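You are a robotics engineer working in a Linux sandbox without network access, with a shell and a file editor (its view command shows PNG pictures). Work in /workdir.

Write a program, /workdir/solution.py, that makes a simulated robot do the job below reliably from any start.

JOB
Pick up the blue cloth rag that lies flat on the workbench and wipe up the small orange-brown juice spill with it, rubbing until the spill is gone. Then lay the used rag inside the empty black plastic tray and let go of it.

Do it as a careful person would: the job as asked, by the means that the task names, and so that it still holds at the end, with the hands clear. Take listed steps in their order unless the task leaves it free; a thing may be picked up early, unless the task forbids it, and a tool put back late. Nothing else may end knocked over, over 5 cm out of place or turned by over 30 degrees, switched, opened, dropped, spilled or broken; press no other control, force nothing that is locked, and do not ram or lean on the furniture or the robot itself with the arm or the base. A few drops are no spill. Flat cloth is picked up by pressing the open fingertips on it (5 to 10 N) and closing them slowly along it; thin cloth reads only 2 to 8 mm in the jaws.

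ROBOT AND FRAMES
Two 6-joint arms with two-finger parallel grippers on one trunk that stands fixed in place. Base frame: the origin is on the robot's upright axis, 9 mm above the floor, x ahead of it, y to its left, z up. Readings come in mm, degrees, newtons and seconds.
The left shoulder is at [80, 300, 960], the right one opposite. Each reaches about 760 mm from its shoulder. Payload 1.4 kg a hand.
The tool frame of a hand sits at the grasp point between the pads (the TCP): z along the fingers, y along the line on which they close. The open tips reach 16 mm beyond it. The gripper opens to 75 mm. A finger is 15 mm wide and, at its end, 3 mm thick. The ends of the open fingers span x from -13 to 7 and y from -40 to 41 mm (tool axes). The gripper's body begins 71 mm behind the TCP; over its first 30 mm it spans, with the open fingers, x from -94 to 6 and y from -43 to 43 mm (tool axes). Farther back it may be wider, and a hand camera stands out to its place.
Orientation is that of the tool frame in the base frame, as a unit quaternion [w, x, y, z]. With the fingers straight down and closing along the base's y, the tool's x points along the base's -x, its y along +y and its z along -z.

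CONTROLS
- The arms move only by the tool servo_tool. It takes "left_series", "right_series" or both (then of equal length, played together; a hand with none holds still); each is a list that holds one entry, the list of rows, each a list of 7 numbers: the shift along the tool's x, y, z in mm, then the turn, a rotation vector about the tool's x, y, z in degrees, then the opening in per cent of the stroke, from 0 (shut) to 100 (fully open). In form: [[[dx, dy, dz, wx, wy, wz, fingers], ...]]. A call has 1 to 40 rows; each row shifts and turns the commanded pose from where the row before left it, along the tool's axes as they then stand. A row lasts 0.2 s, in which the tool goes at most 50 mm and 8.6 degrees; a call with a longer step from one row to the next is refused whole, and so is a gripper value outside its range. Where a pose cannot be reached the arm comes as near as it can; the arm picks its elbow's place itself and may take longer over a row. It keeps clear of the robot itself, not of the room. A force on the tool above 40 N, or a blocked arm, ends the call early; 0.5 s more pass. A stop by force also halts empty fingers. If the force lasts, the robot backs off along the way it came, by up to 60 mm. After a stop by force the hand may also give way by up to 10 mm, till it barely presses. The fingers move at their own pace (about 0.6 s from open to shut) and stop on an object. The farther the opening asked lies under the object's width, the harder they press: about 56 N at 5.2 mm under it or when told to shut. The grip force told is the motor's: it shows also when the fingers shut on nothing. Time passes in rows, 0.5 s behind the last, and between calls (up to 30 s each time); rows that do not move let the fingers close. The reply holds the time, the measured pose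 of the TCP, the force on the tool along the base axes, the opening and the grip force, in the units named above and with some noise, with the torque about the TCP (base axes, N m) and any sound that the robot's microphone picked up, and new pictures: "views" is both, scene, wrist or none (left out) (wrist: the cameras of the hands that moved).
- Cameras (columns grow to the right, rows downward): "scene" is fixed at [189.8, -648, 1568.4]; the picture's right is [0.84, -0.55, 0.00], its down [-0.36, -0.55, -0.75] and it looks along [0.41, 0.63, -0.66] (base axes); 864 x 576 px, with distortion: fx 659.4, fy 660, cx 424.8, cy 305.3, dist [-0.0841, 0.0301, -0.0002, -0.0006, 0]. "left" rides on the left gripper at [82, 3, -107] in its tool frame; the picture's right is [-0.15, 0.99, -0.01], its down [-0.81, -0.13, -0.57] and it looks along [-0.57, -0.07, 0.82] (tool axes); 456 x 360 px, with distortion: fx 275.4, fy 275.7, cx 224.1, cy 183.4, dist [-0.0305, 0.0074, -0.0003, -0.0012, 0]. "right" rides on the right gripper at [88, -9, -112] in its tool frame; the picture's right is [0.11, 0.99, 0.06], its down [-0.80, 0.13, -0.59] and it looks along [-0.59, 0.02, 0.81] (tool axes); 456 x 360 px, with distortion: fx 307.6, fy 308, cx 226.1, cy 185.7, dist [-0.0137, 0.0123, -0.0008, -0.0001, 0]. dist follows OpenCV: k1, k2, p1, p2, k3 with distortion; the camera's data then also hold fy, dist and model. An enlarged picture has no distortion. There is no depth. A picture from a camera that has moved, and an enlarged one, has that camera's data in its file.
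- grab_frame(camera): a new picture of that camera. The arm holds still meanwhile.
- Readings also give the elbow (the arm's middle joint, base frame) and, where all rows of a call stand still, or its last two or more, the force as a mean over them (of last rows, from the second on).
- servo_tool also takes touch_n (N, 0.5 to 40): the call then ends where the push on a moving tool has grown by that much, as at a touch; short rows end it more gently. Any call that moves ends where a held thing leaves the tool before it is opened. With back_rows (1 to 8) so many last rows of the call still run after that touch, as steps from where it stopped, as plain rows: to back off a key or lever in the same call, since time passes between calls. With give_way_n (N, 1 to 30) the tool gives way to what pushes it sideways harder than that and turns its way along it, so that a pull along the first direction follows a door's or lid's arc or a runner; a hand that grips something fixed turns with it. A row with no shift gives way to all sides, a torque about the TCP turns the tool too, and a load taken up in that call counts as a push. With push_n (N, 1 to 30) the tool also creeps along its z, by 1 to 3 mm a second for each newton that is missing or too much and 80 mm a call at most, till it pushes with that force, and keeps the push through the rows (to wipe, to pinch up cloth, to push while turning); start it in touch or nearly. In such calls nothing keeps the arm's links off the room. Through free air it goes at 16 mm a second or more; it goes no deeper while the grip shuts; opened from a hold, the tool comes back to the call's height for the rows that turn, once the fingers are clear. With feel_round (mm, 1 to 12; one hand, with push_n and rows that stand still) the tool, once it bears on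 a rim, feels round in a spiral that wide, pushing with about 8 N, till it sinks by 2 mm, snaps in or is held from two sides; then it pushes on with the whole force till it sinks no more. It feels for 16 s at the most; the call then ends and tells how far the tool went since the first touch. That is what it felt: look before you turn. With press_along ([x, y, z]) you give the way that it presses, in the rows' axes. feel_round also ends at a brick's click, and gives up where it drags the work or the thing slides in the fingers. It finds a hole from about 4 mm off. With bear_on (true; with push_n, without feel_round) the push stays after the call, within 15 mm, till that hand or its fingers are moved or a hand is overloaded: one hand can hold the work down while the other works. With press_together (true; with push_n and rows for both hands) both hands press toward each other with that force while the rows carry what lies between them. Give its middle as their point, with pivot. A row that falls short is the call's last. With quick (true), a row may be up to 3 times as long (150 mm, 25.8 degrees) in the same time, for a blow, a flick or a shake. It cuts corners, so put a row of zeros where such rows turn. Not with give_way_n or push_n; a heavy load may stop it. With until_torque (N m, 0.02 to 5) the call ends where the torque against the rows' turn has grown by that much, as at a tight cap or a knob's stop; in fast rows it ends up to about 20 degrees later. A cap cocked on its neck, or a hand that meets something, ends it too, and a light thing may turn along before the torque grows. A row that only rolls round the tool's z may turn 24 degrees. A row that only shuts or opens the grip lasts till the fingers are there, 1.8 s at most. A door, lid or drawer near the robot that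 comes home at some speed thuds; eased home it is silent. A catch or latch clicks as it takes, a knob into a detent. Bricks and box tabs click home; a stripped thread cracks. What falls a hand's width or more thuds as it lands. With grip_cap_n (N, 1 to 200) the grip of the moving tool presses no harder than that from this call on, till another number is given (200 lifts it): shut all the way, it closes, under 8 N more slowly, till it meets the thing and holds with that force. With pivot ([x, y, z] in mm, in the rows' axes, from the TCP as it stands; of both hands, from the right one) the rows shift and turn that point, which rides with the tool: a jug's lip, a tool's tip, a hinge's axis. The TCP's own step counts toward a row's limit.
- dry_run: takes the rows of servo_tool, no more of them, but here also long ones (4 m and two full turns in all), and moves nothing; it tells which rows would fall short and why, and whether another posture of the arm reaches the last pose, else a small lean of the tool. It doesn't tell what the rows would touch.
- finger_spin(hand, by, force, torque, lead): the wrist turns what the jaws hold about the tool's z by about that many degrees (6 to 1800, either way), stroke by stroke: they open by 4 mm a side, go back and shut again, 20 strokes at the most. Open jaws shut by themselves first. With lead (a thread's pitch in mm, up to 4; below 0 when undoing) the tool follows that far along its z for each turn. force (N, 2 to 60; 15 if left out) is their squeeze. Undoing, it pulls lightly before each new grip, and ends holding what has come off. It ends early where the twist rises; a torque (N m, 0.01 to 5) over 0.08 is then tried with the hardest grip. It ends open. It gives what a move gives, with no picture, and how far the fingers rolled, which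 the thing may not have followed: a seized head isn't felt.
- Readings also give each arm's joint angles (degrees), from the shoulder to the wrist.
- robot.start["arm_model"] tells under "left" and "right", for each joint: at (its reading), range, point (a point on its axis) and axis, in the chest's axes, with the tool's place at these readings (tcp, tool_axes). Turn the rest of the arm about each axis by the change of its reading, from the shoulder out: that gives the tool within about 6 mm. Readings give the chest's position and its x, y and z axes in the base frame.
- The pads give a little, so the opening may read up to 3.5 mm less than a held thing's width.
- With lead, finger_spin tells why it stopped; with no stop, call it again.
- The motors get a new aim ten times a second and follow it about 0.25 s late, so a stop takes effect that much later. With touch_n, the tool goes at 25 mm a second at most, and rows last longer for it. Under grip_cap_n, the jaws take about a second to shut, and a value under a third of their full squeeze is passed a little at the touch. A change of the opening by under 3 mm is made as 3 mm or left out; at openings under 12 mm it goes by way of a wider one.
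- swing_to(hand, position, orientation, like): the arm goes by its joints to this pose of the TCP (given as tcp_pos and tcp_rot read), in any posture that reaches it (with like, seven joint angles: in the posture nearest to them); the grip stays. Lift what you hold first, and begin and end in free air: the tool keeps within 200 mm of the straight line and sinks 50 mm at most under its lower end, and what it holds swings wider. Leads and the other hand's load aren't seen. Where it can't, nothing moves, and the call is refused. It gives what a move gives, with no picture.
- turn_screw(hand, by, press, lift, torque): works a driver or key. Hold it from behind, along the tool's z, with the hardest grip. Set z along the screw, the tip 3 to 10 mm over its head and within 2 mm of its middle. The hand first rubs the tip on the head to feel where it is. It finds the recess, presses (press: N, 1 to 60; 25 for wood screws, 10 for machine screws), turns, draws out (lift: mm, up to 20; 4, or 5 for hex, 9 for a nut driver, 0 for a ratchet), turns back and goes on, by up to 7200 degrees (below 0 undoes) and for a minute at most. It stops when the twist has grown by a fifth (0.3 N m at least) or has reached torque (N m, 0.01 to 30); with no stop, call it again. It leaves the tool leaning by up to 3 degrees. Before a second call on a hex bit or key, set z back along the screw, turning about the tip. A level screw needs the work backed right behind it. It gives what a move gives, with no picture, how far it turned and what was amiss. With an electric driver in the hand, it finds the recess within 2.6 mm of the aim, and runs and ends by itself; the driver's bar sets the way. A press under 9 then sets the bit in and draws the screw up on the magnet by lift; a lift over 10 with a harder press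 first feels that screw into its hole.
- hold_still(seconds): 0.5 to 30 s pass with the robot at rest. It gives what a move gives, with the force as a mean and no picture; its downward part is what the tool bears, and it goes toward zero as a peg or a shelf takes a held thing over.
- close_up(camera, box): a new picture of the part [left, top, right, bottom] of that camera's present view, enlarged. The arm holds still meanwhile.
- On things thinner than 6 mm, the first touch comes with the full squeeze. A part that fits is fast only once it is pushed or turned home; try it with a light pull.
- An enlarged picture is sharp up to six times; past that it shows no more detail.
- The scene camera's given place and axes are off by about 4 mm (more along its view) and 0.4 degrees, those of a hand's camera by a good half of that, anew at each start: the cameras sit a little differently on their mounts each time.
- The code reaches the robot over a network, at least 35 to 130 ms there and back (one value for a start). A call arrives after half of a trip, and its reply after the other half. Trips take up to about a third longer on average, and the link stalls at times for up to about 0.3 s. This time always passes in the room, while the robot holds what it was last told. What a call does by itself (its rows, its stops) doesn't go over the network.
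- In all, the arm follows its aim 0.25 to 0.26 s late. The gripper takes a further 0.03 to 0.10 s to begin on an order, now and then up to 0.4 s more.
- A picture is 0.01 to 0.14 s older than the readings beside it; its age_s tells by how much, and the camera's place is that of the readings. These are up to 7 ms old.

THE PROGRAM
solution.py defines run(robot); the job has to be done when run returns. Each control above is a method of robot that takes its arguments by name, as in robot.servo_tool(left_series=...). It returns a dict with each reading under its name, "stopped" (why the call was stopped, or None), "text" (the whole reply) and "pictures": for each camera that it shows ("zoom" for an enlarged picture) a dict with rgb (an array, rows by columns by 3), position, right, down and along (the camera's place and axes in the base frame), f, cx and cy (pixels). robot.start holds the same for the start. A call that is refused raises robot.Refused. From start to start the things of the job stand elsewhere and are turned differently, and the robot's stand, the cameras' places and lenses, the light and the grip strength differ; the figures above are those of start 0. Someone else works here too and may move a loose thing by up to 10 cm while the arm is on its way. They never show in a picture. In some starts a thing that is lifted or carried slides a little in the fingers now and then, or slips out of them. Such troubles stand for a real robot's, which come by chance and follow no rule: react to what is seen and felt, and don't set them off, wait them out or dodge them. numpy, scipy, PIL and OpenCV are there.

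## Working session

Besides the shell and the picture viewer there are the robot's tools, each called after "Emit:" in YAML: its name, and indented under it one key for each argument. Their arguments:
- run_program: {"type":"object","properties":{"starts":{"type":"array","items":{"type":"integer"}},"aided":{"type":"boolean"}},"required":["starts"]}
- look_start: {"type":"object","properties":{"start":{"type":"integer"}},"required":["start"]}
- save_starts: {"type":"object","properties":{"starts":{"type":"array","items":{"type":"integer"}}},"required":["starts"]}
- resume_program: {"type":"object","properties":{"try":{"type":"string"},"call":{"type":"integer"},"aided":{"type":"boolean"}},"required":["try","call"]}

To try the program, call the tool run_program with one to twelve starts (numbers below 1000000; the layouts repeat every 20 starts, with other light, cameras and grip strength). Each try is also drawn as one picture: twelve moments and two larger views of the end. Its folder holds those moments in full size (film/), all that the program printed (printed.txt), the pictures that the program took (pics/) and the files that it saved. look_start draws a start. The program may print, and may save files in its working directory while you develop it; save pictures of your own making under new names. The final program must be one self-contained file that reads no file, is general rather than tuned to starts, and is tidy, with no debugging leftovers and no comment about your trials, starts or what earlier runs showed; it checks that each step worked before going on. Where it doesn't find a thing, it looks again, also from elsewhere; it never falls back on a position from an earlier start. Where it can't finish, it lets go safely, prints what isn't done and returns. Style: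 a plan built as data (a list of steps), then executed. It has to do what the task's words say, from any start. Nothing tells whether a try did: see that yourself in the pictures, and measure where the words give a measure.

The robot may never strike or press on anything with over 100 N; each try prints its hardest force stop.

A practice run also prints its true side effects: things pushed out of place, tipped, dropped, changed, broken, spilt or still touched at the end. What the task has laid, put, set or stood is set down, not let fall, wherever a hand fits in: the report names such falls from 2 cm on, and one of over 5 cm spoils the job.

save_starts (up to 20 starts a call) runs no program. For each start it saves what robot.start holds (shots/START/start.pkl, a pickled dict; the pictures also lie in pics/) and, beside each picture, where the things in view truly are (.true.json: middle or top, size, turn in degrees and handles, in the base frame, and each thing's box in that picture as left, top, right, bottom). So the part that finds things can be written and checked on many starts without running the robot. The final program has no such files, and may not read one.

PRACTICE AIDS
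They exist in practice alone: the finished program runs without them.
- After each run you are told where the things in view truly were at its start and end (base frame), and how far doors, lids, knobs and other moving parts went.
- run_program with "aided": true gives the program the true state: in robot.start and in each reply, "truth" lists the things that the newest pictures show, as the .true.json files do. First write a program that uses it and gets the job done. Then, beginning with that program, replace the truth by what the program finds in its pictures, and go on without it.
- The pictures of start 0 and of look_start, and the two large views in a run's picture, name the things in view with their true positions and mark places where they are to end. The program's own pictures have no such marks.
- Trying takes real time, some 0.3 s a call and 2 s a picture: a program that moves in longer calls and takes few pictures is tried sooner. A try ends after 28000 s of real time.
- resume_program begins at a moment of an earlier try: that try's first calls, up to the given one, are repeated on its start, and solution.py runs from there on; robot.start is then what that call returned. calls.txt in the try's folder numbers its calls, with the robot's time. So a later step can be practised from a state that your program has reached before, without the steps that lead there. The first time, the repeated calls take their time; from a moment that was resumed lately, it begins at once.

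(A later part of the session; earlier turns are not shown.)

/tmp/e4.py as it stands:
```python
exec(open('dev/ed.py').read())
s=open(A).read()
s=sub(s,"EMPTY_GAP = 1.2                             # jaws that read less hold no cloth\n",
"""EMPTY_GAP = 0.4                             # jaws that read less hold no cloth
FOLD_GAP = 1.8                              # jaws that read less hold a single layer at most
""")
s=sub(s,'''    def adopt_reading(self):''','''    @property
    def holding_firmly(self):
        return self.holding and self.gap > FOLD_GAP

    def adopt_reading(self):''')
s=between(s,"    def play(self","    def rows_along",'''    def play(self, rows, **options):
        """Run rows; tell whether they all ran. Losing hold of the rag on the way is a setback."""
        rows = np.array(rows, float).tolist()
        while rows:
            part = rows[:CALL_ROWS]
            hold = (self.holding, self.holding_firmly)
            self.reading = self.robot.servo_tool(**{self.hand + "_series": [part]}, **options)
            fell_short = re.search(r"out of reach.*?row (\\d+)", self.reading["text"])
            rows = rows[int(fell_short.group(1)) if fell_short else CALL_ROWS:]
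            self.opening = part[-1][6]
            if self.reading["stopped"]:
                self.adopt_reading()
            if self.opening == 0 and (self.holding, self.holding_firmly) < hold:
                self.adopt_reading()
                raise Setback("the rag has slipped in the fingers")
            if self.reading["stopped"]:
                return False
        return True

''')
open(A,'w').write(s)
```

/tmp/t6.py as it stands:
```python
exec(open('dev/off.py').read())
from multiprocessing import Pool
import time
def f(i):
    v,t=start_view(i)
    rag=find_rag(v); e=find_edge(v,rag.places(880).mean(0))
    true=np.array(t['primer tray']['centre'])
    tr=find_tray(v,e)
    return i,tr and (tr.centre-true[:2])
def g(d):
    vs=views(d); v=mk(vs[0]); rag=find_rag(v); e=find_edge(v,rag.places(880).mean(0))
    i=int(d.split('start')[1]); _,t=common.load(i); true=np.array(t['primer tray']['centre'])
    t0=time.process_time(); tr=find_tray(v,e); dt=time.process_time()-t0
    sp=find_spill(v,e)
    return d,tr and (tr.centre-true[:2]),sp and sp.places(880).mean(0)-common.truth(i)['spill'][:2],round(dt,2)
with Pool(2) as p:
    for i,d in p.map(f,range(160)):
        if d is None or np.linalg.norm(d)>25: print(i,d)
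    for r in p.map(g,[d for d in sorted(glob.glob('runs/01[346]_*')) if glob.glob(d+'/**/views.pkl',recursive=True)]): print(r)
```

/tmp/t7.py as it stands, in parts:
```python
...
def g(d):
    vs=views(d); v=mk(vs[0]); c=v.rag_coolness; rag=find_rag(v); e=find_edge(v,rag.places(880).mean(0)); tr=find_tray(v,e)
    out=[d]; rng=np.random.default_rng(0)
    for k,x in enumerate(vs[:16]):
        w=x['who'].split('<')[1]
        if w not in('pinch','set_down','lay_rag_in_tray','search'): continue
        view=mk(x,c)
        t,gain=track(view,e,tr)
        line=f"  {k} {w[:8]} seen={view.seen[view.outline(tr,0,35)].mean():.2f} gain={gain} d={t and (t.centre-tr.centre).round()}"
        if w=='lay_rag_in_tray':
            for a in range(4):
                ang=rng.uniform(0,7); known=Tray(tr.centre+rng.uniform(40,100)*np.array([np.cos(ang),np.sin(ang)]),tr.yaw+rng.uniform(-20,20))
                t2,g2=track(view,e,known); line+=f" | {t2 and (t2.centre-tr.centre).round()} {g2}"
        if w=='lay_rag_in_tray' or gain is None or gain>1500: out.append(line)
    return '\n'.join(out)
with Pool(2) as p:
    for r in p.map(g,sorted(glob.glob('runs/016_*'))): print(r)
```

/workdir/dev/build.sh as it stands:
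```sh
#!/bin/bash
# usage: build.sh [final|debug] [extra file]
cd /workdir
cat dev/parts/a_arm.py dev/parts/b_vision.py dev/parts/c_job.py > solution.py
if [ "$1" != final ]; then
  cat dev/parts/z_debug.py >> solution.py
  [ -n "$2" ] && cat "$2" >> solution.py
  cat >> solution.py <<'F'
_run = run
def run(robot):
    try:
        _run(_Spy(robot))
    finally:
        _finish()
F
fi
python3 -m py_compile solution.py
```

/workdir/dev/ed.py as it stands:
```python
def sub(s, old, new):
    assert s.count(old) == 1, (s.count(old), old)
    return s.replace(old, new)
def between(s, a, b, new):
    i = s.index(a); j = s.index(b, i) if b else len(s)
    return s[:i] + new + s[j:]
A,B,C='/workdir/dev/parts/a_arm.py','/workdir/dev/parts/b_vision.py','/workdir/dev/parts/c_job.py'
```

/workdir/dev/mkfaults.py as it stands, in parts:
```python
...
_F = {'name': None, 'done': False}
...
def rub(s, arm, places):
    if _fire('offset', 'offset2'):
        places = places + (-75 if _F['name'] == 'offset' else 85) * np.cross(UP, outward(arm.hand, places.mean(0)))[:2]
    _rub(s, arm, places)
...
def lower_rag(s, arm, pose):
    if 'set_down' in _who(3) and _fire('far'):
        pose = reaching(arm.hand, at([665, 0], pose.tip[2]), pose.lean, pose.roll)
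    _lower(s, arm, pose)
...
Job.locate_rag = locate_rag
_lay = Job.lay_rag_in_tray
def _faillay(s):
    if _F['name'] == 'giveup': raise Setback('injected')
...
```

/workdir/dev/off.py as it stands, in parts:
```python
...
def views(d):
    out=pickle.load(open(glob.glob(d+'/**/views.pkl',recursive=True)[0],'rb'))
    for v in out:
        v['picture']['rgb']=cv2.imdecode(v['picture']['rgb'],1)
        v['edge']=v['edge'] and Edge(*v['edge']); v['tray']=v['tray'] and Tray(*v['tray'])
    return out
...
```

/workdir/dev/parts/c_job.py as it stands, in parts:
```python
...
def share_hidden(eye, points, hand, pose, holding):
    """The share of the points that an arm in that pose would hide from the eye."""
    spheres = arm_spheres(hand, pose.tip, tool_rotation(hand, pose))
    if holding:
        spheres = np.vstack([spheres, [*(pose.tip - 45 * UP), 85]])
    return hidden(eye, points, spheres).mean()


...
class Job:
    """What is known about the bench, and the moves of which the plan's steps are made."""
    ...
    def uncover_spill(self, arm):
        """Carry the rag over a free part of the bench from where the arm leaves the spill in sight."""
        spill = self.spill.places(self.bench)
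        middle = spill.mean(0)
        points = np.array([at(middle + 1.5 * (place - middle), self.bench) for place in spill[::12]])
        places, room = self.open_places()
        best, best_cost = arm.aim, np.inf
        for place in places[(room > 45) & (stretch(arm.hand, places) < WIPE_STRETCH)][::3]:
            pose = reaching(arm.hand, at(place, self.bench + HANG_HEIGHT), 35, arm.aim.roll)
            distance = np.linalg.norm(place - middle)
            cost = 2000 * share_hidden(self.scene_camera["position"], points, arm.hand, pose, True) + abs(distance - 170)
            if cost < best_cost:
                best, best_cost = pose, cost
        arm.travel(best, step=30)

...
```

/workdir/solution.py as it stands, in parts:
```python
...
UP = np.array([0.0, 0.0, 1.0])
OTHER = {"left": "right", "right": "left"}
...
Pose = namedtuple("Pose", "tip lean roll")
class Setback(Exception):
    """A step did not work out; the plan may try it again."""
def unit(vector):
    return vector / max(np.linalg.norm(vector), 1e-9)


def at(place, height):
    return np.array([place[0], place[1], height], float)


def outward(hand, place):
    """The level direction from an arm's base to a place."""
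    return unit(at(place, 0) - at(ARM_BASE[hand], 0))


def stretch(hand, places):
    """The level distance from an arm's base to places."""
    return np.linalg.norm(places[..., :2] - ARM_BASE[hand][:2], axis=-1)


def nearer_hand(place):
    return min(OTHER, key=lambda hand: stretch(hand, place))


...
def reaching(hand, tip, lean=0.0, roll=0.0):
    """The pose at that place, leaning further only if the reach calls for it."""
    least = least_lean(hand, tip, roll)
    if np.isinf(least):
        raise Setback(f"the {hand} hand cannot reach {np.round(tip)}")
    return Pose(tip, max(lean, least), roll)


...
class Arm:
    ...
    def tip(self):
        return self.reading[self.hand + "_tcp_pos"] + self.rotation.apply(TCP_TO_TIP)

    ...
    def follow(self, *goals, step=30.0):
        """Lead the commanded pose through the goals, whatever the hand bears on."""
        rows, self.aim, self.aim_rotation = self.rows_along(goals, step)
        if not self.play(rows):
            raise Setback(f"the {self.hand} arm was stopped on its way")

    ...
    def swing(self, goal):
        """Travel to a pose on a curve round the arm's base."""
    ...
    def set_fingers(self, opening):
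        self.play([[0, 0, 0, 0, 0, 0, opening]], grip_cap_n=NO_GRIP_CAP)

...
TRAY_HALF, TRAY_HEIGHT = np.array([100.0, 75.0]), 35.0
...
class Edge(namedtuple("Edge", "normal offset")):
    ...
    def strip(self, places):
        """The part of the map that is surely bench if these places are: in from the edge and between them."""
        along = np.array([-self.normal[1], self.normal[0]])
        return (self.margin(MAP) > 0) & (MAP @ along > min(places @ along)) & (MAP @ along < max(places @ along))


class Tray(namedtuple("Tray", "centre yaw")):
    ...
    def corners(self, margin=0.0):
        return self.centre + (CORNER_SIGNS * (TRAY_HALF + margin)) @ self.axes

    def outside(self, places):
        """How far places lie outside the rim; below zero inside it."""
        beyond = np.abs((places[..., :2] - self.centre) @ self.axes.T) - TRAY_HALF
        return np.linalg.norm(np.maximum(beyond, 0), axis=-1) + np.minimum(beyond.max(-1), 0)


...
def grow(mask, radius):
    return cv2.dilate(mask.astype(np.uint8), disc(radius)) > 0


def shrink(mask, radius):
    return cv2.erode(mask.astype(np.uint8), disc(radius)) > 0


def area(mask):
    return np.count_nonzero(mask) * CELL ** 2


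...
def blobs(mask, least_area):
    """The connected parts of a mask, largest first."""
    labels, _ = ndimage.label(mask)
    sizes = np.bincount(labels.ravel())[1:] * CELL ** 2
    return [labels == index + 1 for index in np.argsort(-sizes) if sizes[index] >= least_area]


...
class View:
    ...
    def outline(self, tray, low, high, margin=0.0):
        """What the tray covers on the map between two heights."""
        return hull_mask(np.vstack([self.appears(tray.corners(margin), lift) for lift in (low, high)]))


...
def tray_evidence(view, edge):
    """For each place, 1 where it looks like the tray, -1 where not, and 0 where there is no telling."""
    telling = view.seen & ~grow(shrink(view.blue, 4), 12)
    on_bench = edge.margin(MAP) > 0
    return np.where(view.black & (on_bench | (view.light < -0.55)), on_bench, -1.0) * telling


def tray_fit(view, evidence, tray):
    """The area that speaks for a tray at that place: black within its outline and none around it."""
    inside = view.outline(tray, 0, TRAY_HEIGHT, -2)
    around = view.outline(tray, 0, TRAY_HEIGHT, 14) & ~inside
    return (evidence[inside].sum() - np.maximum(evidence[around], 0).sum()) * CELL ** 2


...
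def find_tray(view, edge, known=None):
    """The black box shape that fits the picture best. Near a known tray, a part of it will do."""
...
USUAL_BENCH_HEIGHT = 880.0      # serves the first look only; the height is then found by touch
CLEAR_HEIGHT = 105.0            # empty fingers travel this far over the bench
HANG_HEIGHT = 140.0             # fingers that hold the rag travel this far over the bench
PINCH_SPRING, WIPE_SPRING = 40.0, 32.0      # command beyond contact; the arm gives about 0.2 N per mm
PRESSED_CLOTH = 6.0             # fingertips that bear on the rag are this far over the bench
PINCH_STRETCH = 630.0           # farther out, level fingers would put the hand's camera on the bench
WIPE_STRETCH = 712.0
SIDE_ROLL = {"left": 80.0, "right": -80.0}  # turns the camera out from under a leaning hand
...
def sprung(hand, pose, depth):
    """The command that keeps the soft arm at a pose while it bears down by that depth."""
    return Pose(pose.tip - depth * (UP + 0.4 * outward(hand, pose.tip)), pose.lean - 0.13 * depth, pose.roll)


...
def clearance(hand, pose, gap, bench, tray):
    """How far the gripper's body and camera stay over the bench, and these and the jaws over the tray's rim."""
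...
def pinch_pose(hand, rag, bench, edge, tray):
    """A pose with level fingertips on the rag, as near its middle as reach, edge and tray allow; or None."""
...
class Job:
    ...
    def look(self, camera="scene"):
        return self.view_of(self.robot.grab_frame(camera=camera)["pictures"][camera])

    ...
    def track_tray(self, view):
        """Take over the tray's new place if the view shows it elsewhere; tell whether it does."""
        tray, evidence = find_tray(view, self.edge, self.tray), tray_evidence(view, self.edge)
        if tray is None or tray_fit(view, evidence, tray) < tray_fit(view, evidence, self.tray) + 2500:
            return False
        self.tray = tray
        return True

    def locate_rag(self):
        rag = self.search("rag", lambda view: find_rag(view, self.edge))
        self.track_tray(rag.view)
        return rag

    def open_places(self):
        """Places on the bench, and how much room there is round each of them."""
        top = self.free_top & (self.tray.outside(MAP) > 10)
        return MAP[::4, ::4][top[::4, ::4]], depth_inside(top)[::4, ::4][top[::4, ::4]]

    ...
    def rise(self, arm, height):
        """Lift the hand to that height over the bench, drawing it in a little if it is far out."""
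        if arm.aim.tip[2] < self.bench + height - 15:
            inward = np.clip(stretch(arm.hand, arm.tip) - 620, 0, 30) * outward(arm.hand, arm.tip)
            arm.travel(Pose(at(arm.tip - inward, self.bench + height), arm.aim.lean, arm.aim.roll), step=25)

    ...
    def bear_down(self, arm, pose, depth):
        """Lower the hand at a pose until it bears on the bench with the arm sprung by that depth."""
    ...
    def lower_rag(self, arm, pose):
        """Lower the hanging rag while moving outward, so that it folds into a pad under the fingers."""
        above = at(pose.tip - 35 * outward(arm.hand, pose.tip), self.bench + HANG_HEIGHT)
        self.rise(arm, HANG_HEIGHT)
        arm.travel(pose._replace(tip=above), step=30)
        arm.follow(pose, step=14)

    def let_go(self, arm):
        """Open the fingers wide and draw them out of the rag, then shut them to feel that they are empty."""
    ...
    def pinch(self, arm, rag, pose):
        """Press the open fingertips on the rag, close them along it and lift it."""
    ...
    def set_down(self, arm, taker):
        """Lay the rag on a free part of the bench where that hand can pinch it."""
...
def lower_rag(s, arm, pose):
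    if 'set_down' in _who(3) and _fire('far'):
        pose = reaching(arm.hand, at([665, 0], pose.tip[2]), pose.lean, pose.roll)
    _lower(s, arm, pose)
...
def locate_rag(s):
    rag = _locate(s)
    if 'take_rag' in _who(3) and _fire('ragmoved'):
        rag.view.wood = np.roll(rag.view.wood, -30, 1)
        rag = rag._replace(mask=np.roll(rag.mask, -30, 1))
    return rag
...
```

```bash
cd /workdir; python3 - <<'EOF'
s=open('/tmp/e4.py').read()
s=s.replace("""< hold:
                self.adopt_reading()
""","""< hold:
""")
s+=r"""
s=open(A).read()
s=sub(s,'''        self.opening = 100.0 if self.gap > 25 else 0.0
''','''        self.opening = 100.0 if self.gap > 25 else 0.0
        self.felt_bench = None      # the bench's height as this arm last felt it through the rag
''')
open(A,'w').write(s)

s=open(B).read()
s=sub(s,'''def has_moved(''','''def lies_inside(rag, tray):
    \"\"\"Whether the rag shows within the tray's rim, but for a corner that may stand up.\"\"\"
    return area(rag.mask & ~rag.view.outline(tray, TRAY_HEIGHT, TRAY_HEIGHT)) < 0.05 * area(rag.mask)


def has_moved(''')
s+='''

def find_free_top(rag, spill, tray, edge):
    \"\"\"The part of the bench that is bare but for the things of the job. Specks do not count.\"\"\"
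    top = grow(rag.mask | spill.mask, 8) | rag.view.outline(tray, 0, TRAY_HEIGHT, 30) | rag.view.plain | spill.view.plain
    for thing in blobs(~top, 0)[len(blobs(~top, 200)):]:
        top |= thing
    things = np.vstack([rag.places(rag.view.height), spill.places(rag.view.height), tray.corners()])
    return shrink(grow(top, 4), 4) & edge.strip(things)
'''
s=between(s,"    top = grow(rag.mask | spill.mask, 8)",None,'''    bare = rag.view.plain | spill.view.plain | grow(rag.mask | spill.mask, 8) | rag.view.outline(tray, 0, TRAY_HEIGHT, 30)
    taken = np.any(blobs(grow(shrink(~bare, 4), 4), 200), axis=0)
    things = np.vstack([rag.places(rag.view.height), spill.places(rag.view.height), tray.corners()])
    return edge.strip(things) & ~taken
''')
open(B,'w').write(s)

s=open(C).read()
s=sub(s,'''def laying_pose(''','''def dragging_poses(hand, rag, goals, bench, tray):
    \"\"\"Where shut fingers bear on the rag and where they drag it, to the first goal with a clear way; or None.\"\"\"
    places = rag._replace(mask=shrink(rag.mask, 8)).places(bench)[::25]
    places = places[(tray.outside(places) > 15) & (stretch(hand, places) < FULL_STRETCH)]
    off_middle = np.linalg.norm(places - rag.places(bench).mean(0), axis=1)
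    for place in places[np.argsort(off_middle + 0.8 * stretch(hand, places))][:12]:
        start = reaching(hand, at(place, bench + 8), 30, SIDE_ROLL[hand])
        for goal in goals:
            end = at(goal + 20 * unit(goal - place), start.tip[2])
            way = [reaching(hand, tip, *start[1:]) for tip in np.linspace(start.tip, end, 8)]
            if min(clearance(hand, pose, 0, bench, tray) for pose in way) > 0:
                return way[0], way[-1]
    return None


def laying_pose(''')
s=sub(s,"WIPE_STRETCH = 712.0\n","WIPE_STRETCH, FULL_STRETCH = 712.0, 745.0\n")
s=between(s,"    def track_tray","    def locate_rag",'''    def track_tray(self, view):
        \"\"\"Take over the tray's place if the view shows it whole or elsewhere; tell whether it is elsewhere.\"\"\"
        tray, evidence = find_tray(view, self.edge, self.tray), tray_evidence(view, self.edge)
        if tray is None:
            return False
        elsewhere = tray_fit(view, evidence, tray) > tray_fit(view, evidence, self.tray) + 2500
        if elsewhere or view.seen[view.outline(tray, 0, TRAY_HEIGHT, 10)].all():
            self.tray = tray
        return elsewhere

''')
s=sub(s,'''    # -- moving
''','''    def pinching_places(self, hand):
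        \"\"\"Places on the bench, and how badly each would suit a pinch by that hand.\"\"\"
        places, room = self.open_places()
        return places, 4 * np.maximum(70 - room, 0) + 3 * np.maximum(stretch(hand, places) - (PINCH_STRETCH - 20), 0)

    def roomier(self, place):
        \"\"\"A place within a finger's width of this one that is farther from the other things on the bench.\"\"\"
        places, room = self.open_places()
        distance = np.linalg.norm(places - place, axis=1)
        merits = np.where(distance < 18, np.minimum(room, 140) - 0.2 * distance, -np.inf)
        return places[merits.argmax()] if distance.min() < 18 else place

    # -- moving
''')
s=sub(s,'''            self.rise(arm, CLEAR_HEIGHT)
            arm.swing(self.rests''','''            self.rise(arm, CLEAR_HEIGHT)
            if arm.opening < 100:
                arm.set_fingers(100)
            arm.swing(self.rests''')
s=sub(s,'''        self.bench = arm.tip[2] - PRESSED_CLOTH
''','''        arm.felt_bench = arm.tip[2] - PRESSED_CLOTH
        self.felt_heights.append(arm.felt_bench)
''')
s=sub(s,'''        self.bench = USUAL_BENCH_HEIGHT
''','''        self.felt_heights = []
''')
s=sub(s,'''    @property
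    def holder(self):''','''    @property
    def bench(self):
        \"\"\"The bench's height: the lowest that was felt, since bunched cloth only adds to it.\"\"\"
        return min(self.felt_heights, default=USUAL_BENCH_HEIGHT)

    @property
    def holder(self):''')
s=between(s,"    def set_down","    # -- wiping",'''    def set_down(self, arm, taker):
        \"\"\"Lay the rag on a free part of the bench where that hand can pinch it.\"\"\"
        self.track_tray(self.look())
        places, costs = self.pinching_places(taker)
        reach = stretch(arm.hand, places)
        costs += 2 * np.maximum(reach - (WIPE_STRETCH - 30), 0) + 0.2 * reach + 0.3 * stretch(taker, places)
        place = at(places[costs.argmin()], arm.felt_bench + 16)
        self.lower_rag(arm, reaching(arm.hand, place + 8 * outward(arm.hand, place), 30, SIDE_ROLL[arm.hand]))
        self.let_go(arm)

    def drag(self, rag):
        \"\"\"Slide a rag that lies where it cannot be pinched to a better place, under the shut fingers.\"\"\"
        middle = rag.places(self.bench).mean(0)
        arm = self.arms[nearer_hand(middle)]
        places, costs = self.pinching_places(arm.hand)
        goals = places[np.argsort(costs + 0.5 * np.linalg.norm(places - middle, axis=1))[:60:6]]
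        poses = dragging_poses(arm.hand, rag, goals, self.bench, self.tray)
        if poses is None:
            raise Setback("the rag lies where no hand can take it")
        start, end = poses
        arm.opening = 4.0
        arm.swing(start._replace(tip=at(start.tip, self.bench + CLEAR_HEIGHT)))
        arm.follow(start._replace(tip=start.tip + 30 * UP), step=20)
        self.bear_down(arm, start, WIPE_SPRING)
        arm.follow(sprung(arm.hand, end._replace(tip=at(end.tip, arm.aim.tip[2] + WIPE_SPRING)), WIPE_SPRING), step=10)

    def take_rag(self, hands):
        \"\"\"Get the rag firmly into one of these hands: off the bench, or from a hand by way of the bench.\"\"\"
        moves = 0
        while not any(self.arms[hand].holding_firmly for hand in hands):
            moves += 1
            if moves > 4:
                raise Setback("the fingers get no firm hold of the rag")
            if self.holder:
                self.set_down(self.holder, self.holder.hand if self.holder.hand in hands else hands[0])
            rag = self.locate_rag()
            middle = rag.places(self.bench).mean(0)
            for taker in sorted(OTHER, key=lambda hand: (hand not in hands, stretch(hand, middle))):
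                pose = pinch_pose(taker, rag, self.bench, self.edge, self.tray)
                if pose:
                    self.pinch(self.arms[taker], rag, pose)
                    break
            else:
                self.drag(rag)

''')
s=between(s,"        middle = at(places.mean(0), self.bench + 10)","    def uncover_spill",'''        middle = at(self.roomier(places.mean(0)), arm.felt_bench + 10)
        out = outward(arm.hand, middle)
        aside = np.cross(UP, out)
        length, width = (max(np.ptp(places @ axis[:2]), 40) for axis in (out, aside))
        near, far = -length / 2 - 20, min(length / 2 + 15, WIPE_STRETCH - stretch(arm.hand, middle))
        lanes = np.linspace(12 - width / 2, width / 2 - 12, int(width / 22) + 2)
        lean, roll = reaching(arm.hand, middle + min(far, 10) * out, 30, SIDE_ROLL[arm.hand])[1:]

        landing = Pose(middle + near * out, lean, roll)
        self.lower_rag(arm, landing)
        self.bear_down(arm, landing, WIPE_SPRING)
        middle[2] = arm.aim.tip[2] + WIPE_SPRING
        for lane in (*lanes, *lanes[::-1]):
            ends = (reaching(arm.hand, middle + way * out + lane * aside, lean, roll) for way in (far, near))
            arm.follow(*(sprung(arm.hand, end, WIPE_SPRING) for end in ends), step=20)
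        self.rise(arm, HANG_HEIGHT)

''')
s=between(s,"        top = grow(rag.mask | self.spill.mask, 8)","    def wipe_up_spill",'''        self.free_top = find_free_top(rag, self.spill, self.tray, self.edge)

    def pick_up_rag(self):
        if self.stain:
            middle = self.stain.places(self.bench).mean(0)
            self.take_rag([hand for hand in OTHER if stretch(hand, middle) < WIPE_STRETCH] or [nearer_hand(middle)])

''')
s=sub(s,"self.take_rag(nearer_hand(self.tray.centre))","self.take_rag([nearer_hand(self.tray.centre)])")
s=sub(s,'''            pose = laying_pose(arm.hand, self.bench, self.tray)
            above = at(pose.tip - 10 * outward(arm.hand, pose.tip), self.bench + HANG_HEIGHT + 20)''','''            pose = laying_pose(arm.hand, arm.felt_bench, self.tray)
            above = at(pose.tip - 10 * outward(arm.hand, pose.tip), arm.felt_bench + HANG_HEIGHT + 20)''')
s=sub(s,'''        inside = rag.view.outline(self.tray, TRAY_HEIGHT, TRAY_HEIGHT + 15, 4)
        if area(rag.mask & ~inside) > 0.07 * area(rag.mask):
''','''        if not lies_inside(rag, self.tray):
''')
open(C,'w').write(s)
"""
open('/tmp/e4.py','w').write(s)
EOF
python3 /tmp/e4.py && dev/build.sh final && awk 'length>120{print FILENAME": "FNR": "length}' solution.py; python3 /tmp/t6.py
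python3 - <<'EOF'
s=open('/tmp/t7.py').read()
s=s.replace("vs=views(d); v=mk","vs=views(d); b=min([x['bench'] for x in vs if x['bench']!=880.0]); [x.update(bench=b) for x in vs]; v=mk").replace("glob.glob('runs/016_*')","glob.glob('runs/016_*')+glob.glob('runs/021_*')").replace("gain>1500","gain>700 or np.linalg.norm(t.centre-tr.centre)>4")
open('/tmp/t7.py','w').write(s)
EOF
python3 /tmp/t7.py
```

```text
solution.py: 515: 122
solution.py: 881: 121
39 None
54 None
56 None
69 None
81 [-25. -22.]
119 None
128 None
139 None
('runs/016_start10', array([-3., -3.]), array([ 3., -3.]), 0.28)
('runs/016_start14', array([-8.,  9.]), array([-0., 15.]), 0.46)
('runs/016_start15', array([-5., -1.]), array([-2., -2.]), 0.42)
('runs/016_start19', array([-3.,  4.]), array([-0.,  3.]), 0.43)
('runs/016_start21', array([-9., -5.]), array([-5., -8.]), 0.33)
('runs/016_start31', array([ -2., -10.]), array([  4., -15.]), 0.27)
('runs/016_start38', array([ -6., -10.]), array([-3., -6.]), 0.3)
('runs/016_start5', array([-3., -1.]), array([3., 4.]), 0.27)
('runs/016_start52', array([14., 19.]), array([18., 26.]), 0.28)
('runs/016_start7', array([2., 7.]), array([ 7., 11.]), 0.33)
('runs/016_start8', array([-8., -6.]), array([-5., -5.]), 0.36)
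('runs/016_start9', array([ 0., -4.]), array([ 4., -3.]), 0.42)
runs/016_start10
  10 lay_rag_ seen=0.79 gain=80.0 d=[0. 2.] | [0. 2.] 16212.0 | [0. 2.] 31612.0 | [0. 2.] 22340.0 | [0. 2.] 28888.0
runs/016_start14
  10 lay_rag_ seen=1.00 gain=204.0 d=[-0. -2.] | [-0. -2.] 27464.0 | [-0. -2.] 33092.0 | [-0. -2.] 40828.0 | [-0. -2.] 36496.0
runs/016_start15
  13 pinch seen=0.49 gain=2868.0 d=[ 8. -0.]
  14 search seen=1.00 gain=3548.0 d=[6. 0.]
  15 pinch seen=0.53 gain=2648.0 d=[ 6. -0.]
runs/016_start19
  10 lay_rag_ seen=0.97 gain=112.0 d=[-1.  1.] | [-1.  1.] 22352.0 | [-1.  1.] 37268.0 | [-1.  1.] 29536.0 | [-1.  1.] 30480.0
runs/016_start21
  10 lay_rag_ seen=0.40 gain=12.0 d=[ 0. -0.] | [ 0. -0.] 16208.0 | [ 0. -0.] 14876.0 | [0. 0.] 23192.0 | [ 0. -0.] 12844.0
runs/016_start31
  10 lay_rag_ seen=0.82 gain=256.0 d=[-0.  2.] | [-0.  2.] 21156.0 | [-0.  2.] 25632.0 | [-0.  1.] 35360.0 | [-0.  2.] 28792.0
runs/016_start38
  10 lay_rag_ seen=1.00 gain=0.0 d=[0. 0.] | [0. 0.] 24580.0 | [0. 0.] 38036.0 | [0. 0.] 32576.0 | [0. 0.] 42500.0
runs/016_start5
  10 lay_rag_ seen=0.98 gain=276.0 d=[-1. -0.] | [-1. -0.] 23336.0 | [-1. -0.] 43072.0 | [-1. -0.] 33600.0 | [-1. -0.] 43996.0
runs/016_start52
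  10 lay_rag_ seen=0.98 gain=52.0 d=[-2. -2.] | [-2. -2.] 25392.0 | [-2. -2.] 38424.0 | [-2. -2.] 34588.0 | [-2. -2.] 33688.0
  12 lay_rag_ seen=0.96 gain=228.0 d=[ 0. -2.] | [ 0. -2.] 21092.0 | [ 0. -2.] 27256.0 | [ 0. -2.] 26588.0 | [ 0. -2.] 25344.0
runs/016_start7
  6 lay_rag_ seen=1.00 gain=-12.0 d=[ 0. -0.] | [ 0. -0.] 25224.0 | [ 0. -0.] 44064.0 | [ 0. -0.] 37492.0 | [ 0. -0.] 45676.0
  8 lay_rag_ seen=1.00 gain=-4.0 d=[-0. -0.] | [-0. -0.] 24460.0 | [-0. -0.] 38072.0 | [-0. -0.] 35576.0 | [-0. -0.] 39856.0
runs/016_start8
  8 pinch seen=0.03 gain=None d=None
  9 pinch seen=0.08 gain=None d=None
  10 lay_rag_ seen=0.96 gain=196.0 d=[ 1. -1.] | [ 1. -1.] 24168.0 | [ 1. -1.] 36700.0 | [ 1. -1.] 33820.0 | [ 1. -1.] 37176.0
runs/016_start9
  10 lay_rag_ seen=0.90 gain=24.0 d=[ 0. -0.] | [ 0. -0.] 21204.0 | [ 0. -0.] 35716.0 | [ 0. -0.] 29960.0 | [ 0. -0.] 34048.0
runs/021_start60
  10 lay_rag_ seen=0.78 gain=164.0 d=[0. 1.] | [0. 1.] 19172.0 | [0. 1.] 25284.0 | [0. 1.] 32016.0 | [0. 1.] 27460.0
runs/021_start61
  11 lay_rag_ seen=0.95 gain=-36.0 d=[-1.  0.] | [-1.  0.] 24240.0 | [-1.  0.] 27992.0 | [-1.  0.] 37596.0 | [-1.  0.] 31620.0
runs/021_start62
  14 lay_rag_ seen=1.00 gain=64.0 d=[-1. -0.] | [-1. -0.] 25116.0 | [-1. -0.] 52392.0 | [-1. -0.] 42176.0 | [-1. -0.] 52532.0
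runs/021_start63
runs/021_start64
  13 lay_rag_ seen=1.00 gain=0.0 d=[-0. -0.] | [-0. -0.] 29788.0 | [-0. -0.] 41472.0 | [-0. -0.] 37388.0 | [-0. -0.] 38740.0
runs/021_start65
  10 lay_rag_ seen=1.00 gain=0.0 d=[0. 0.] | [0. 0.] 24668.0 | [0. 0.] 41712.0 | [0. 0.] 40048.0 | [0. 0.] 43180.0
runs/021_start66
  10 lay_rag_ seen=1.00 gain=40.0 d=[-1. -1.] | [-1. -1.] 26204.0 | [ 0. -0.] 45652.0 | [-1. -1.] 35812.0 | [ 0. -0.] 44216.0
  11 lay_rag_ seen=1.00 gain=248.0 d=[-1. -0.] | [-1. -0.] 21380.0 | [-1. -1.] 32140.0 | [-1. -0.] 34220.0 | [-1. -1.] 35912.0
runs/021_start67
  10 lay_rag_ seen=0.80 gain=128.0 d=[-1.  1.] | [-1.  1.] 16076.0 | [-1.  1.] 34972.0 | [-1.  1.] 27288.0 | [-1.  1.] 34300.0
  11 lay_rag_ seen=0.72 gain=192.0 d=[-1.  1.] | [-1.  1.] 18976.0 | [-1.  1.] 14228.0 | [-1.  1.] 15248.0 | [-1.  1.] 17940.0
  12 lay_rag_ seen=0.58 gain=156.0 d=[-1.  0.] | [-1.  0.] 16292.0 | [-1.  0.] 16360.0 | [-1.  0.] 16996.0 | [-1.  0.] 19948.0
  13 lay_rag_ seen=0.66 gain=300.0 d=[-2.  1.] | [-2.  1.] 25684.0 | [-2.  1.] 16016.0 | [-2.  1.] 17396.0 | [-2.  1.] 15804.0
  14 lay_rag_ seen=0.67 gain=32.0 d=[-0.  1.] | [-0.  1.] 27876.0 | [-1. -0.] 21112.0 | [-0.  1.] 18680.0 | [-0.  1.] 22280.0
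  15 lay_rag_ seen=0.66 gain=272.0 d=[-2.  1.] | [-2.  1.] 15960.0 | [-2.  1.] 17868.0 | [-2.  1.] 14440.0 | [-2.  1.] 17712.0
runs/021_start68
runs/021_start69
  10 lay_rag_ seen=1.00 gain=4.0 d=[0. 0.] | [0. 0.] 25760.0 | [0. 0.] 43540.0 | [0. 0.] 31776.0 | [0. 0.] 41400.0
  11 lay_rag_ seen=0.89 gain=76.0 d=[0. 1.] | [0. 1.] 20588.0 | [0. 1.] 18380.0 | [0. 1.] 28764.0 | [0. 1.] 22988.0
runs/021_start70
  13 lay_rag_ seen=0.52 gain=160.0 d=[ 1. -1.] | [ 1. -1.] 15984.0 | [ 1. -1.] 25740.0 | [ 1. -1.] 26268.0 | [ 1. -1.] 20124.0
  14 lay_rag_ seen=0.46 gain=172.0 d=[-1. -2.] | [-1. -2.] 14572.0 | [-1. -2.] 17956.0 | [-1. -2.] 12416.0 | [-1. -2.] 16344.0
runs/021_start72
  11 search seen=1.00 gain=708.0 d=[ 1. -2.]
  12 search seen=1.00 gain=712.0 d=[ 1. -3.]
  13 search seen=1.00 gain=736.0 d=[ 1. -2.]
  15 search seen=1.00 gain=704.0 d=[ 1. -2.]
```

```bash
cd /workdir; python3 - <<'EOF'
exec(open('dev/ed.py').read())
s=open(B).read()
s=sub(s,"    bare = rag.view.plain | spill.view.plain | grow(rag.mask | spill.mask, 8) | rag.view.outline(tray, 0, TRAY_HEIGHT, 30)\n",
"    bare = rag.view.plain | spill.view.plain | grow(rag.mask | spill.mask, 8)\n    bare |= rag.view.outline(tray, 0, TRAY_HEIGHT, 30)\n")
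open(B,'w').write(s)
s=open(C).read()
s=sub(s,'''            distance = np.linalg.norm(place - middle)
            cost = 2000 * share_hidden(self.scene_camera["position"], points, arm.hand, pose, True) + abs(distance - 170)
''','''            covered = share_hidden(self.scene_camera["position"], points, arm.hand, pose, True)
            cost = 2000 * covered + abs(np.linalg.norm(place - middle) - 170)
''')
open(C,'w').write(s)
s=open('dev/mkfaults.py').read()
s=sub(s,"(-75 if _F['name'] == 'offset' else 85)","-85")
s=sub(s,"at([665, 0], pose.tip[2])","at([690, -50], pose.tip[2])")
s=sub(s,"_lay = Job.lay_rag_in_tray\n","""_take = Job.take_rag
def take_rag(s, hands):
    _take(s, ['right'] if _F['name'] == 'rightwipe' else hands)
Job.take_rag = take_rag
_pinch_pose = pinch_pose
_cnt = [0]
def pinch_pose(hand, rag, *a):
    if _F['name'] == 'dragflat' and _cnt[0] < 2:
        _cnt[0] += 1; return None
    return _pinch_pose(hand, rag, *a)
_lay = Job.lay_rag_in_tray
""")
open('dev/mkfaults.py','w').write(s)
EOF
python3 dev/mkfaults.py 60=offset 61=rim2 62=far 63=droprub 64=rightwipe 65=rim 66=drop3 67=rim 68=rightwipe 69=dragflat 71=drop2 72=drop3 && dev/build.sh debug dev/faults.py
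```

```text
(no output)
```

Emit:
run_program:
  starts: [60,61,62,63,64,65,66,67,68,69,71,72]
  aided: true

```text
start 60: the program ran to its end; ended at 151 s after 75 calls; force stops 0; side effects: none; picture: runs/022_start60/film.png
truly, at the start (base frame, mm): shop rag middle [609.0, 203.0, 874.0], its own corners [[535.0, 105.0, 874.0], [673.0, 102.0, 874.0], [679.0, 298.0, 874.0], [541.0, 301.0, 876.0]], 100% lying open; primer tray middle [705.0, -299.0, 889.0], turned -170.0 degrees
truly, at the end (base frame, mm): shop rag middle [718.0, -291.0, 891.0], its own corners [[748.0, -241.0, 878.0], [672.0, -250.0, 878.0], [727.0, -365.0, 878.0], [752.0, -249.0, 877.0]], 48% lying open; primer tray middle [705.0, -299.0, 889.0], turned -170.0 degrees
truly, parts that move: glue gun switch turns from -25 (shut) to 25 (open) degrees: -25 at the start, -25 to -25 on the way, -25 at the end; glue gun trigger slides from 0 (shut) to 12 (open) mm: -0 at the start, -0 to -0 on the way, -0 at the end
FAULT offset
FIRED offset
REMAINS [656.8  16.1] 532.0
#46 TRAY [ 692.  -298.6] 11 -> [ 699.7 -293.3] 11 set_down<take_rag
Done: the spill is wiped up and the rag lies in the tray.

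start 61: the program ran to its end; ended at 125 s after 63 calls; force stops 0; side effects: none; picture: runs/022_start61/film.png
truly, at the start (base frame, mm): shop rag middle [595.0, 272.0, 879.0], its own corners [[540.0, 162.0, 879.0], [677.0, 183.0, 878.0], [647.0, 378.0, 879.0], [511.0, 356.0, 880.0]], 100% lying open; primer tray middle [784.0, -167.0, 893.0], turned -59.0 degrees; glue gun switch middle [802.0, 204.0, 928.0], turned to -25.0 degrees (shut -25.0, open 25.0); glue gun plug middle [826.0, 354.0, 926.0], turned 6.0 degrees; hot glue gun middle [809.0, 140.0, 898.0], turned 6.0 degrees; glue gun cord middle [820.0, 186.0, 919.0]
truly, at the end (base frame, mm): shop rag middle [776.0, -171.0, 889.0], its own corners [[809.0, -169.0, 882.0], [755.0, -73.0, 882.0], [790.0, -120.0, 886.0], [828.0, -251.0, 883.0]], 59% lying open; primer tray middle [784.0, -167.0, 893.0], turned -59.0 degrees
truly, parts that move: glue gun switch turns from -25 (shut) to 25 (open) degrees: -25 at the start, -25 to -25 on the way, -25 at the end; glue gun trigger slides from 0 (shut) to 12 (open) mm: -0 at the start, -0 to -0 on the way, -0 at the end
FAULT rim2
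FIRED rim2
#52 TRAY [ 789.8 -174. ] 122 -> [ 784.3 -170.8] -58 lay_rag_in_tray<_faillay
Done: the spill is wiped up and the rag lies in the tray.

start 62: the program ran to its end; ended at 113 s after 60 calls; force stops 0; side effects: none; picture: runs/022_start62/film.png
truly, at the start (base frame, mm): shop rag middle [627.0, 191.0, 891.0], its own corners [[558.0, 89.0, 891.0], [696.0, 92.0, 890.0], [693.0, 288.0, 891.0], [555.0, 285.0, 892.0]], 100% lying open; primer tray middle [695.0, -294.0, 905.0], turned 108.0 degrees
truly, at the end (base frame, mm): shop rag middle [711.0, -319.0, 915.0], its own corners [[730.0, -289.0, 894.0], [686.0, -295.0, 896.0], [662.0, -323.0, 894.0], [745.0, -321.0, 895.0]], 30% lying open; primer tray middle [695.0, -294.0, 905.0], turned 108.0 degrees
truly, parts that move: glue gun switch turns from -25 (shut) to 25 (open) degrees: -25 at the start, -25 to -25 on the way, -25 at the end; glue gun trigger slides from 0 (shut) to 12 (open) mm: -0 at the start, -0 to -0 on the way, -0 at the end
FAULT far
#31 TRAY [ 692.2 -317. ] 108 -> [ 688.9 -302.3] 108 set_down<take_rag
FIRED far
Done: the spill is wiped up and the rag lies in the tray.

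start 63: the program ran to its end; ended at 114 s after 66 calls; force stops 0; side effects: none; picture: runs/022_start63/film.png
truly, at the start (base frame, mm): shop rag middle [640.0, 201.0, 881.0], its own corners [[567.0, 102.0, 881.0], [705.0, 100.0, 881.0], [709.0, 296.0, 882.0], [571.0, 299.0, 883.0]], 100% lying open; primer tray middle [630.0, -245.0, 896.0], turned -156.0 degrees
truly, at the end (base frame, mm): shop rag middle [631.0, -226.0, 901.0], its own corners [[603.0, -180.0, 885.0], [620.0, -242.0, 902.0], [655.0, -236.0, 885.0], [611.0, -176.0, 892.0]], 28% lying open; primer tray middle [630.0, -245.0, 896.0], turned -156.0 degrees
truly, parts that move: glue gun switch turns from -25 (shut) to 25 (open) degrees: -25 at the start, -25 to -25 on the way, -25 at the end; glue gun trigger slides from 0 (shut) to 12 (open) mm: -0 at the start, -0 to -0 on the way, -0 at the end
FAULT droprub
FIRED droprub
Done: the spill is wiped up and the rag lies in the tray.

start 64: the program ran to its end; ended at 115 s after 60 calls; force stops 0; side effects: none; picture: runs/022_start64/film.png
truly, at the start (base frame, mm): shop rag middle [622.0, 168.0, 886.0], its own corners [[553.0, 66.0, 886.0], [691.0, 70.0, 886.0], [687.0, 266.0, 886.0], [549.0, 262.0, 888.0]], 100% lying open; primer tray middle [661.0, -352.0, 900.0], turned 124.0 degrees
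truly, at the end (base frame, mm): shop rag middle [664.0, -355.0, 907.0], its own corners [[695.0, -385.0, 889.0], [660.0, -307.0, 889.0], [665.0, -333.0, 889.0], [712.0, -386.0, 889.0]], 27% lying open; primer tray middle [661.0, -352.0, 900.0], turned 124.0 degrees
truly, parts that move: glue gun switch turns from -25 (shut) to 25 (open) degrees: -25 at the start, -25 to -25 on the way, -25 at the end; glue gun trigger slides from 0 (shut) to 12 (open) mm: -0 at the start, -0 to -0 on the way, -0 at the end
FAULT rightwipe
Done: the spill is wiped up and the rag lies in the tray.

start 65: the program ran to its end; ended at 152 s after 81 calls; force stops 0; side effects: none; picture: runs/022_start65/film.png
truly, at the start (base frame, mm): shop rag middle [573.0, 192.0, 886.0], its own corners [[498.0, 95.0, 886.0], [635.0, 90.0, 886.0], [644.0, 286.0, 886.0], [507.0, 291.0, 888.0]], 100% lying open; primer tray middle [545.0, -293.0, 900.0], turned -84.0 degrees; glue gun plug middle [815.0, 229.0, 933.0], turned -5.0 degrees; glue gun switch middle [763.0, 85.0, 936.0], turned to -25.0 degrees (shut -25.0, open 25.0)
truly, at the end (base frame, mm): shop rag middle [536.0, -319.0, 900.0], its own corners [[474.0, -334.0, 891.0], [611.0, -334.0, 892.0], [568.0, -329.0, 891.0], [476.0, -304.0, 891.0]], 50% lying open; primer tray middle [536.0, -292.0, 900.0], turned -84.0 degrees
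truly, parts that move: glue gun switch turns from -25 (shut) to 25 (open) degrees: -25 at the start, -25 to -25 on the way, -25 at the end; glue gun trigger slides from 0 (shut) to 12 (open) mm: -0 at the start, -0 to -0 on the way, -0 at the end
FAULT rim
FIRED rim
Setback while trying to end with the spill gone, the rag in the tray and the hands clear: the rag is not inside the tray
Done: the spill is wiped up and the rag lies in the tray.

start 66: the program ran to its end; ended at 110 s after 61 calls; force stops 0; side effects: none; picture: runs/022_start66/film.png
truly, at the start (base frame, mm): shop rag middle [596.0, 285.0, 887.0], its own corners [[538.0, 177.0, 887.0], [675.0, 195.0, 887.0], [650.0, 390.0, 888.0], [514.0, 372.0, 889.0]], 100% lying open; primer tray middle [724.0, -204.0, 902.0], turned 73.0 degrees; glue gun switch middle [801.0, 213.0, 937.0], turned to -25.0 degrees (shut -25.0, open 25.0); hot glue gun middle [807.0, 149.0, 906.0], turned 5.0 degrees; glue gun cord middle [819.0, 194.0, 928.0]; glue gun plug middle [828.0, 363.0, 935.0], turned 5.0 degrees
truly, at the end (base frame, mm): shop rag middle [716.0, -179.0, 910.0], its own corners [[676.0, -211.0, 891.0], [743.0, -232.0, 902.0], [711.0, -200.0, 891.0], [687.0, -108.0, 892.0]], 35% lying open; primer tray middle [724.0, -204.0, 902.0], turned 73.0 degrees
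truly, parts that move: glue gun switch turns from -25 (shut) to 25 (open) degrees: -25 at the start, -25 to -25 on the way, -25 at the end; glue gun trigger slides from 0 (shut) to 12 (open) mm: -0 at the start, -0 to -0 on the way, -0 at the end
FAULT drop3
FIRED drop3
Setback while trying to lay the rag in the tray and let go: the rag has slipped in the fingers
Setback while trying to get the rag into the hand on the tray's side: the rag lies where no hand can take it
Setback while trying to get the rag into the hand on the tray's side: the rag lies where no hand can take it
Setback while trying to get the rag into the hand on the tray's side: the rag lies where no hand can take it
Setback while trying to get the rag into the hand on the tray's side: the rag lies where no hand can take it
Setback while trying to get the rag into the hand on the tray's side: the rag lies where no hand can take it
Setback while trying to get the rag into the hand on the tray's side: the rag lies where no hand can take it
Not done: get the rag into the hand on the tray's side; lay the rag in the tray and let go; end with the spill gone, the rag in the tray and the hands clear

start 67: the program ran to its end; ended at 153 s after 83 calls; force stops 0; side effects: none; picture: runs/022_start67/film.png
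truly, at the start (base frame, mm): shop rag middle [547.0, 192.0, 892.0], its own corners [[484.0, 87.0, 891.0], [621.0, 97.0, 891.0], [608.0, 293.0, 892.0], [470.0, 283.0, 893.0]], 100% lying open; primer tray middle [592.0, -305.0, 906.0], turned 81.0 degrees; glue gun plug middle [784.0, 256.0, 939.0], turned 2.0 degrees; glue gun switch middle [748.0, 107.0, 941.0], turned to -25.0 degrees (shut -25.0, open 25.0); hot glue gun middle [750.0, 43.0, 910.0], turned 2.0 degrees; glue gun cord middle [764.0, 88.0, 932.0]; glue gun trigger middle [780.0, 61.0, 910.0], slid to -0.0 (shut 0.0, open 12.0)
truly, at the end (base frame, mm): shop rag middle [569.0, -269.0, 908.0], its own corners [[577.0, -264.0, 895.0], [493.0, -272.0, 941.0], [533.0, -289.0, 896.0], [651.0, -256.0, 896.0]], 50% lying open; primer tray middle [581.0, -302.0, 906.0], turned 84.0 degrees; glue gun plug middle [784.0, 256.0, 939.0], turned 2.0 degrees; glue gun switch middle [748.0, 107.0, 941.0], turned to -25.0 degrees (shut -25.0, open 25.0)
truly, parts that move: glue gun switch turns from -25 (shut) to 25 (open) degrees: -25 at the start, -25 to -25 on the way, -25 at the end; glue gun trigger slides from 0 (shut) to 12 (open) mm: -0 at the start, -0 to -0 on the way, -0 at the end
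FAULT rim
FIRED rim
Setback while trying to end with the spill gone, the rag in the tray and the hands clear: the rag is not inside the tray
#72 TRAY [ 587.9 -300.4] 82 -> [ 574.2 -297.4] 85 lay_rag_in_tray<_faillay
Done: the spill is wiped up and the rag lies in the tray.

start 68: the program ran to its end; ended at 111 s after 59 calls; force stops 0; side effects: none; picture: runs/022_start68/film.png
truly, at the start (base frame, mm): shop rag middle [585.0, 222.0, 881.0], its own corners [[519.0, 118.0, 881.0], [657.0, 126.0, 881.0], [647.0, 323.0, 881.0], [509.0, 315.0, 883.0]], 100% lying open; primer tray middle [672.0, -202.0, 895.0], turned -167.0 degrees; glue gun switch middle [784.0, 135.0, 931.0], turned to -25.0 degrees (shut -25.0, open 25.0); glue gun plug middle [822.0, 282.0, 928.0], turned 1.0 degrees; hot glue gun middle [785.0, 71.0, 900.0], turned 1.0 degrees; glue gun cord middle [800.0, 114.0, 922.0]
truly, at the end (base frame, mm): shop rag middle [675.0, -214.0, 903.0], its own corners [[717.0, -152.0, 884.0], [648.0, -251.0, 887.0], [698.0, -233.0, 884.0], [728.0, -169.0, 885.0]], 37% lying open; primer tray middle [672.0, -202.0, 895.0], turned -167.0 degrees
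truly, parts that move: glue gun switch turns from -25 (shut) to 25 (open) degrees: -25 at the start, -25 to -25 on the way, -25 at the end; glue gun trigger slides from 0 (shut) to 12 (open) mm: -0 at the start, -0 to -0 on the way, -0 at the end
FAULT rightwipe
#16 TRAY [ 670.9 -202.6] 12 -> [ 665.6 -206.4] 12 set_down<take_rag
#32 gather<pinch ['stopped in row 9 (right hand): the held thing left the tool; the commanded pose is now the measured one']
Done: the spill is wiped up and the rag lies in the tray.

start 69: the program ran to its end; ended at 133 s after 70 calls; force stops 0; side effects: none; picture: runs/022_start69/film.png
truly, at the start (base frame, mm): shop rag middle [621.0, 195.0, 874.0], its own corners [[552.0, 93.0, 874.0], [690.0, 97.0, 874.0], [686.0, 293.0, 875.0], [549.0, 290.0, 876.0]], 100% lying open; primer tray middle [575.0, -285.0, 889.0], turned -112.0 degrees
truly, at the end (base frame, mm): shop rag middle [581.0, -283.0, 893.0], its own corners [[532.0, -247.0, 878.0], [568.0, -318.0, 892.0], [572.0, -289.0, 878.0], [557.0, -235.0, 883.0]], 30% lying open; primer tray middle [575.0, -285.0, 889.0], turned -112.0 degrees
truly, parts that move: glue gun switch turns from -25 (shut) to 25 (open) degrees: -25 at the start, -25 to -25 on the way, -25 at the end; glue gun trigger slides from 0 (shut) to 12 (open) mm: -0 at the start, -0 to -0 on the way, -0 at the end
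FAULT dragflat
Done: the spill is wiped up and the rag lies in the tray.

start 71: the program ran to its end; ended at 191 s after 93 calls; force stops 0; side effects: none; picture: runs/022_start71/film.png
truly, at the start (base frame, mm): shop rag middle [580.0, 293.0, 879.0], its own corners [[526.0, 183.0, 879.0], [662.0, 205.0, 879.0], [632.0, 399.0, 879.0], [496.0, 377.0, 881.0]], 100% lying open; primer tray middle [745.0, -199.0, 893.0], turned 1.0 degrees; glue gun switch middle [787.0, 226.0, 929.0], turned to -25.0 degrees (shut -25.0, open 25.0); hot glue gun middle [795.0, 163.0, 898.0], turned 7.0 degrees; glue gun cord middle [805.0, 208.0, 920.0]; glue gun plug middle [810.0, 377.0, 926.0], turned 7.0 degrees; glue gun trigger middle [823.0, 183.0, 898.0], slid to -0.0 (shut 0.0, open 12.0)
truly, at the end (base frame, mm): shop rag middle [745.0, -204.0, 896.0], its own corners [[747.0, -130.0, 883.0], [682.0, -188.0, 883.0], [735.0, -189.0, 882.0], [774.0, -201.0, 883.0]], 38% lying open; primer tray middle [745.0, -199.0, 893.0], turned 1.0 degrees; glue gun switch middle [787.0, 226.0, 929.0], turned to -25.0 degrees (shut -25.0, open 25.0)
truly, parts that move: glue gun switch turns from -25 (shut) to 25 (open) degrees: -25 at the start, -25 to -25 on the way, -25 at the end; glue gun trigger slides from 0 (shut) to 12 (open) mm: -0 at the start, -0 to -0 on the way, -0 at the end
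FAULT drop2
FIRED drop2
Setback while trying to lay the rag in the tray and let go: the rag has slipped in the fingers
Done: the spill is wiped up and the rag lies in the tray.

start 72: the program ran to its end; ended at 188 s after 92 calls; force stops 0; side effects: none; picture: runs/022_start72/film.png
truly, at the start (base frame, mm): shop rag middle [576.0, 225.0, 886.0], its own corners [[510.0, 121.0, 886.0], [648.0, 129.0, 886.0], [637.0, 325.0, 887.0], [500.0, 317.0, 888.0]], 100% lying open; primer tray middle [700.0, -240.0, 901.0], turned -147.0 degrees; glue gun switch middle [775.0, 138.0, 936.0], turned to -25.0 degrees (shut -25.0, open 25.0); glue gun plug middle [813.0, 285.0, 934.0], turned 1.0 degrees; hot glue gun middle [776.0, 74.0, 905.0], turned 1.0 degrees; glue gun cord middle [791.0, 118.0, 927.0]
truly, at the end (base frame, mm): shop rag middle [701.0, -245.0, 907.0], its own corners [[681.0, -273.0, 890.0], [737.0, -248.0, 892.0], [720.0, -261.0, 897.0], [730.0, -179.0, 897.0]], 23% lying open; primer tray middle [704.0, -245.0, 901.0], turned -148.0 degrees; glue gun switch middle [775.0, 138.0, 936.0], turned to -25.0 degrees (shut -25.0, open 25.0)
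truly, parts that move: glue gun switch turns from -25 (shut) to 25 (open) degrees: -25 at the start, -25 to -25 on the way, -25 at the end; glue gun trigger slides from 0 (shut) to 12 (open) mm: -0 at the start, -0 to -0 on the way, -0 at the end
FAULT drop3
FIRED drop3
Setback while trying to lay the rag in the tray and let go: the rag has slipped in the fingers
Done: the spill is wiped up and the rag lies in the tray.
```

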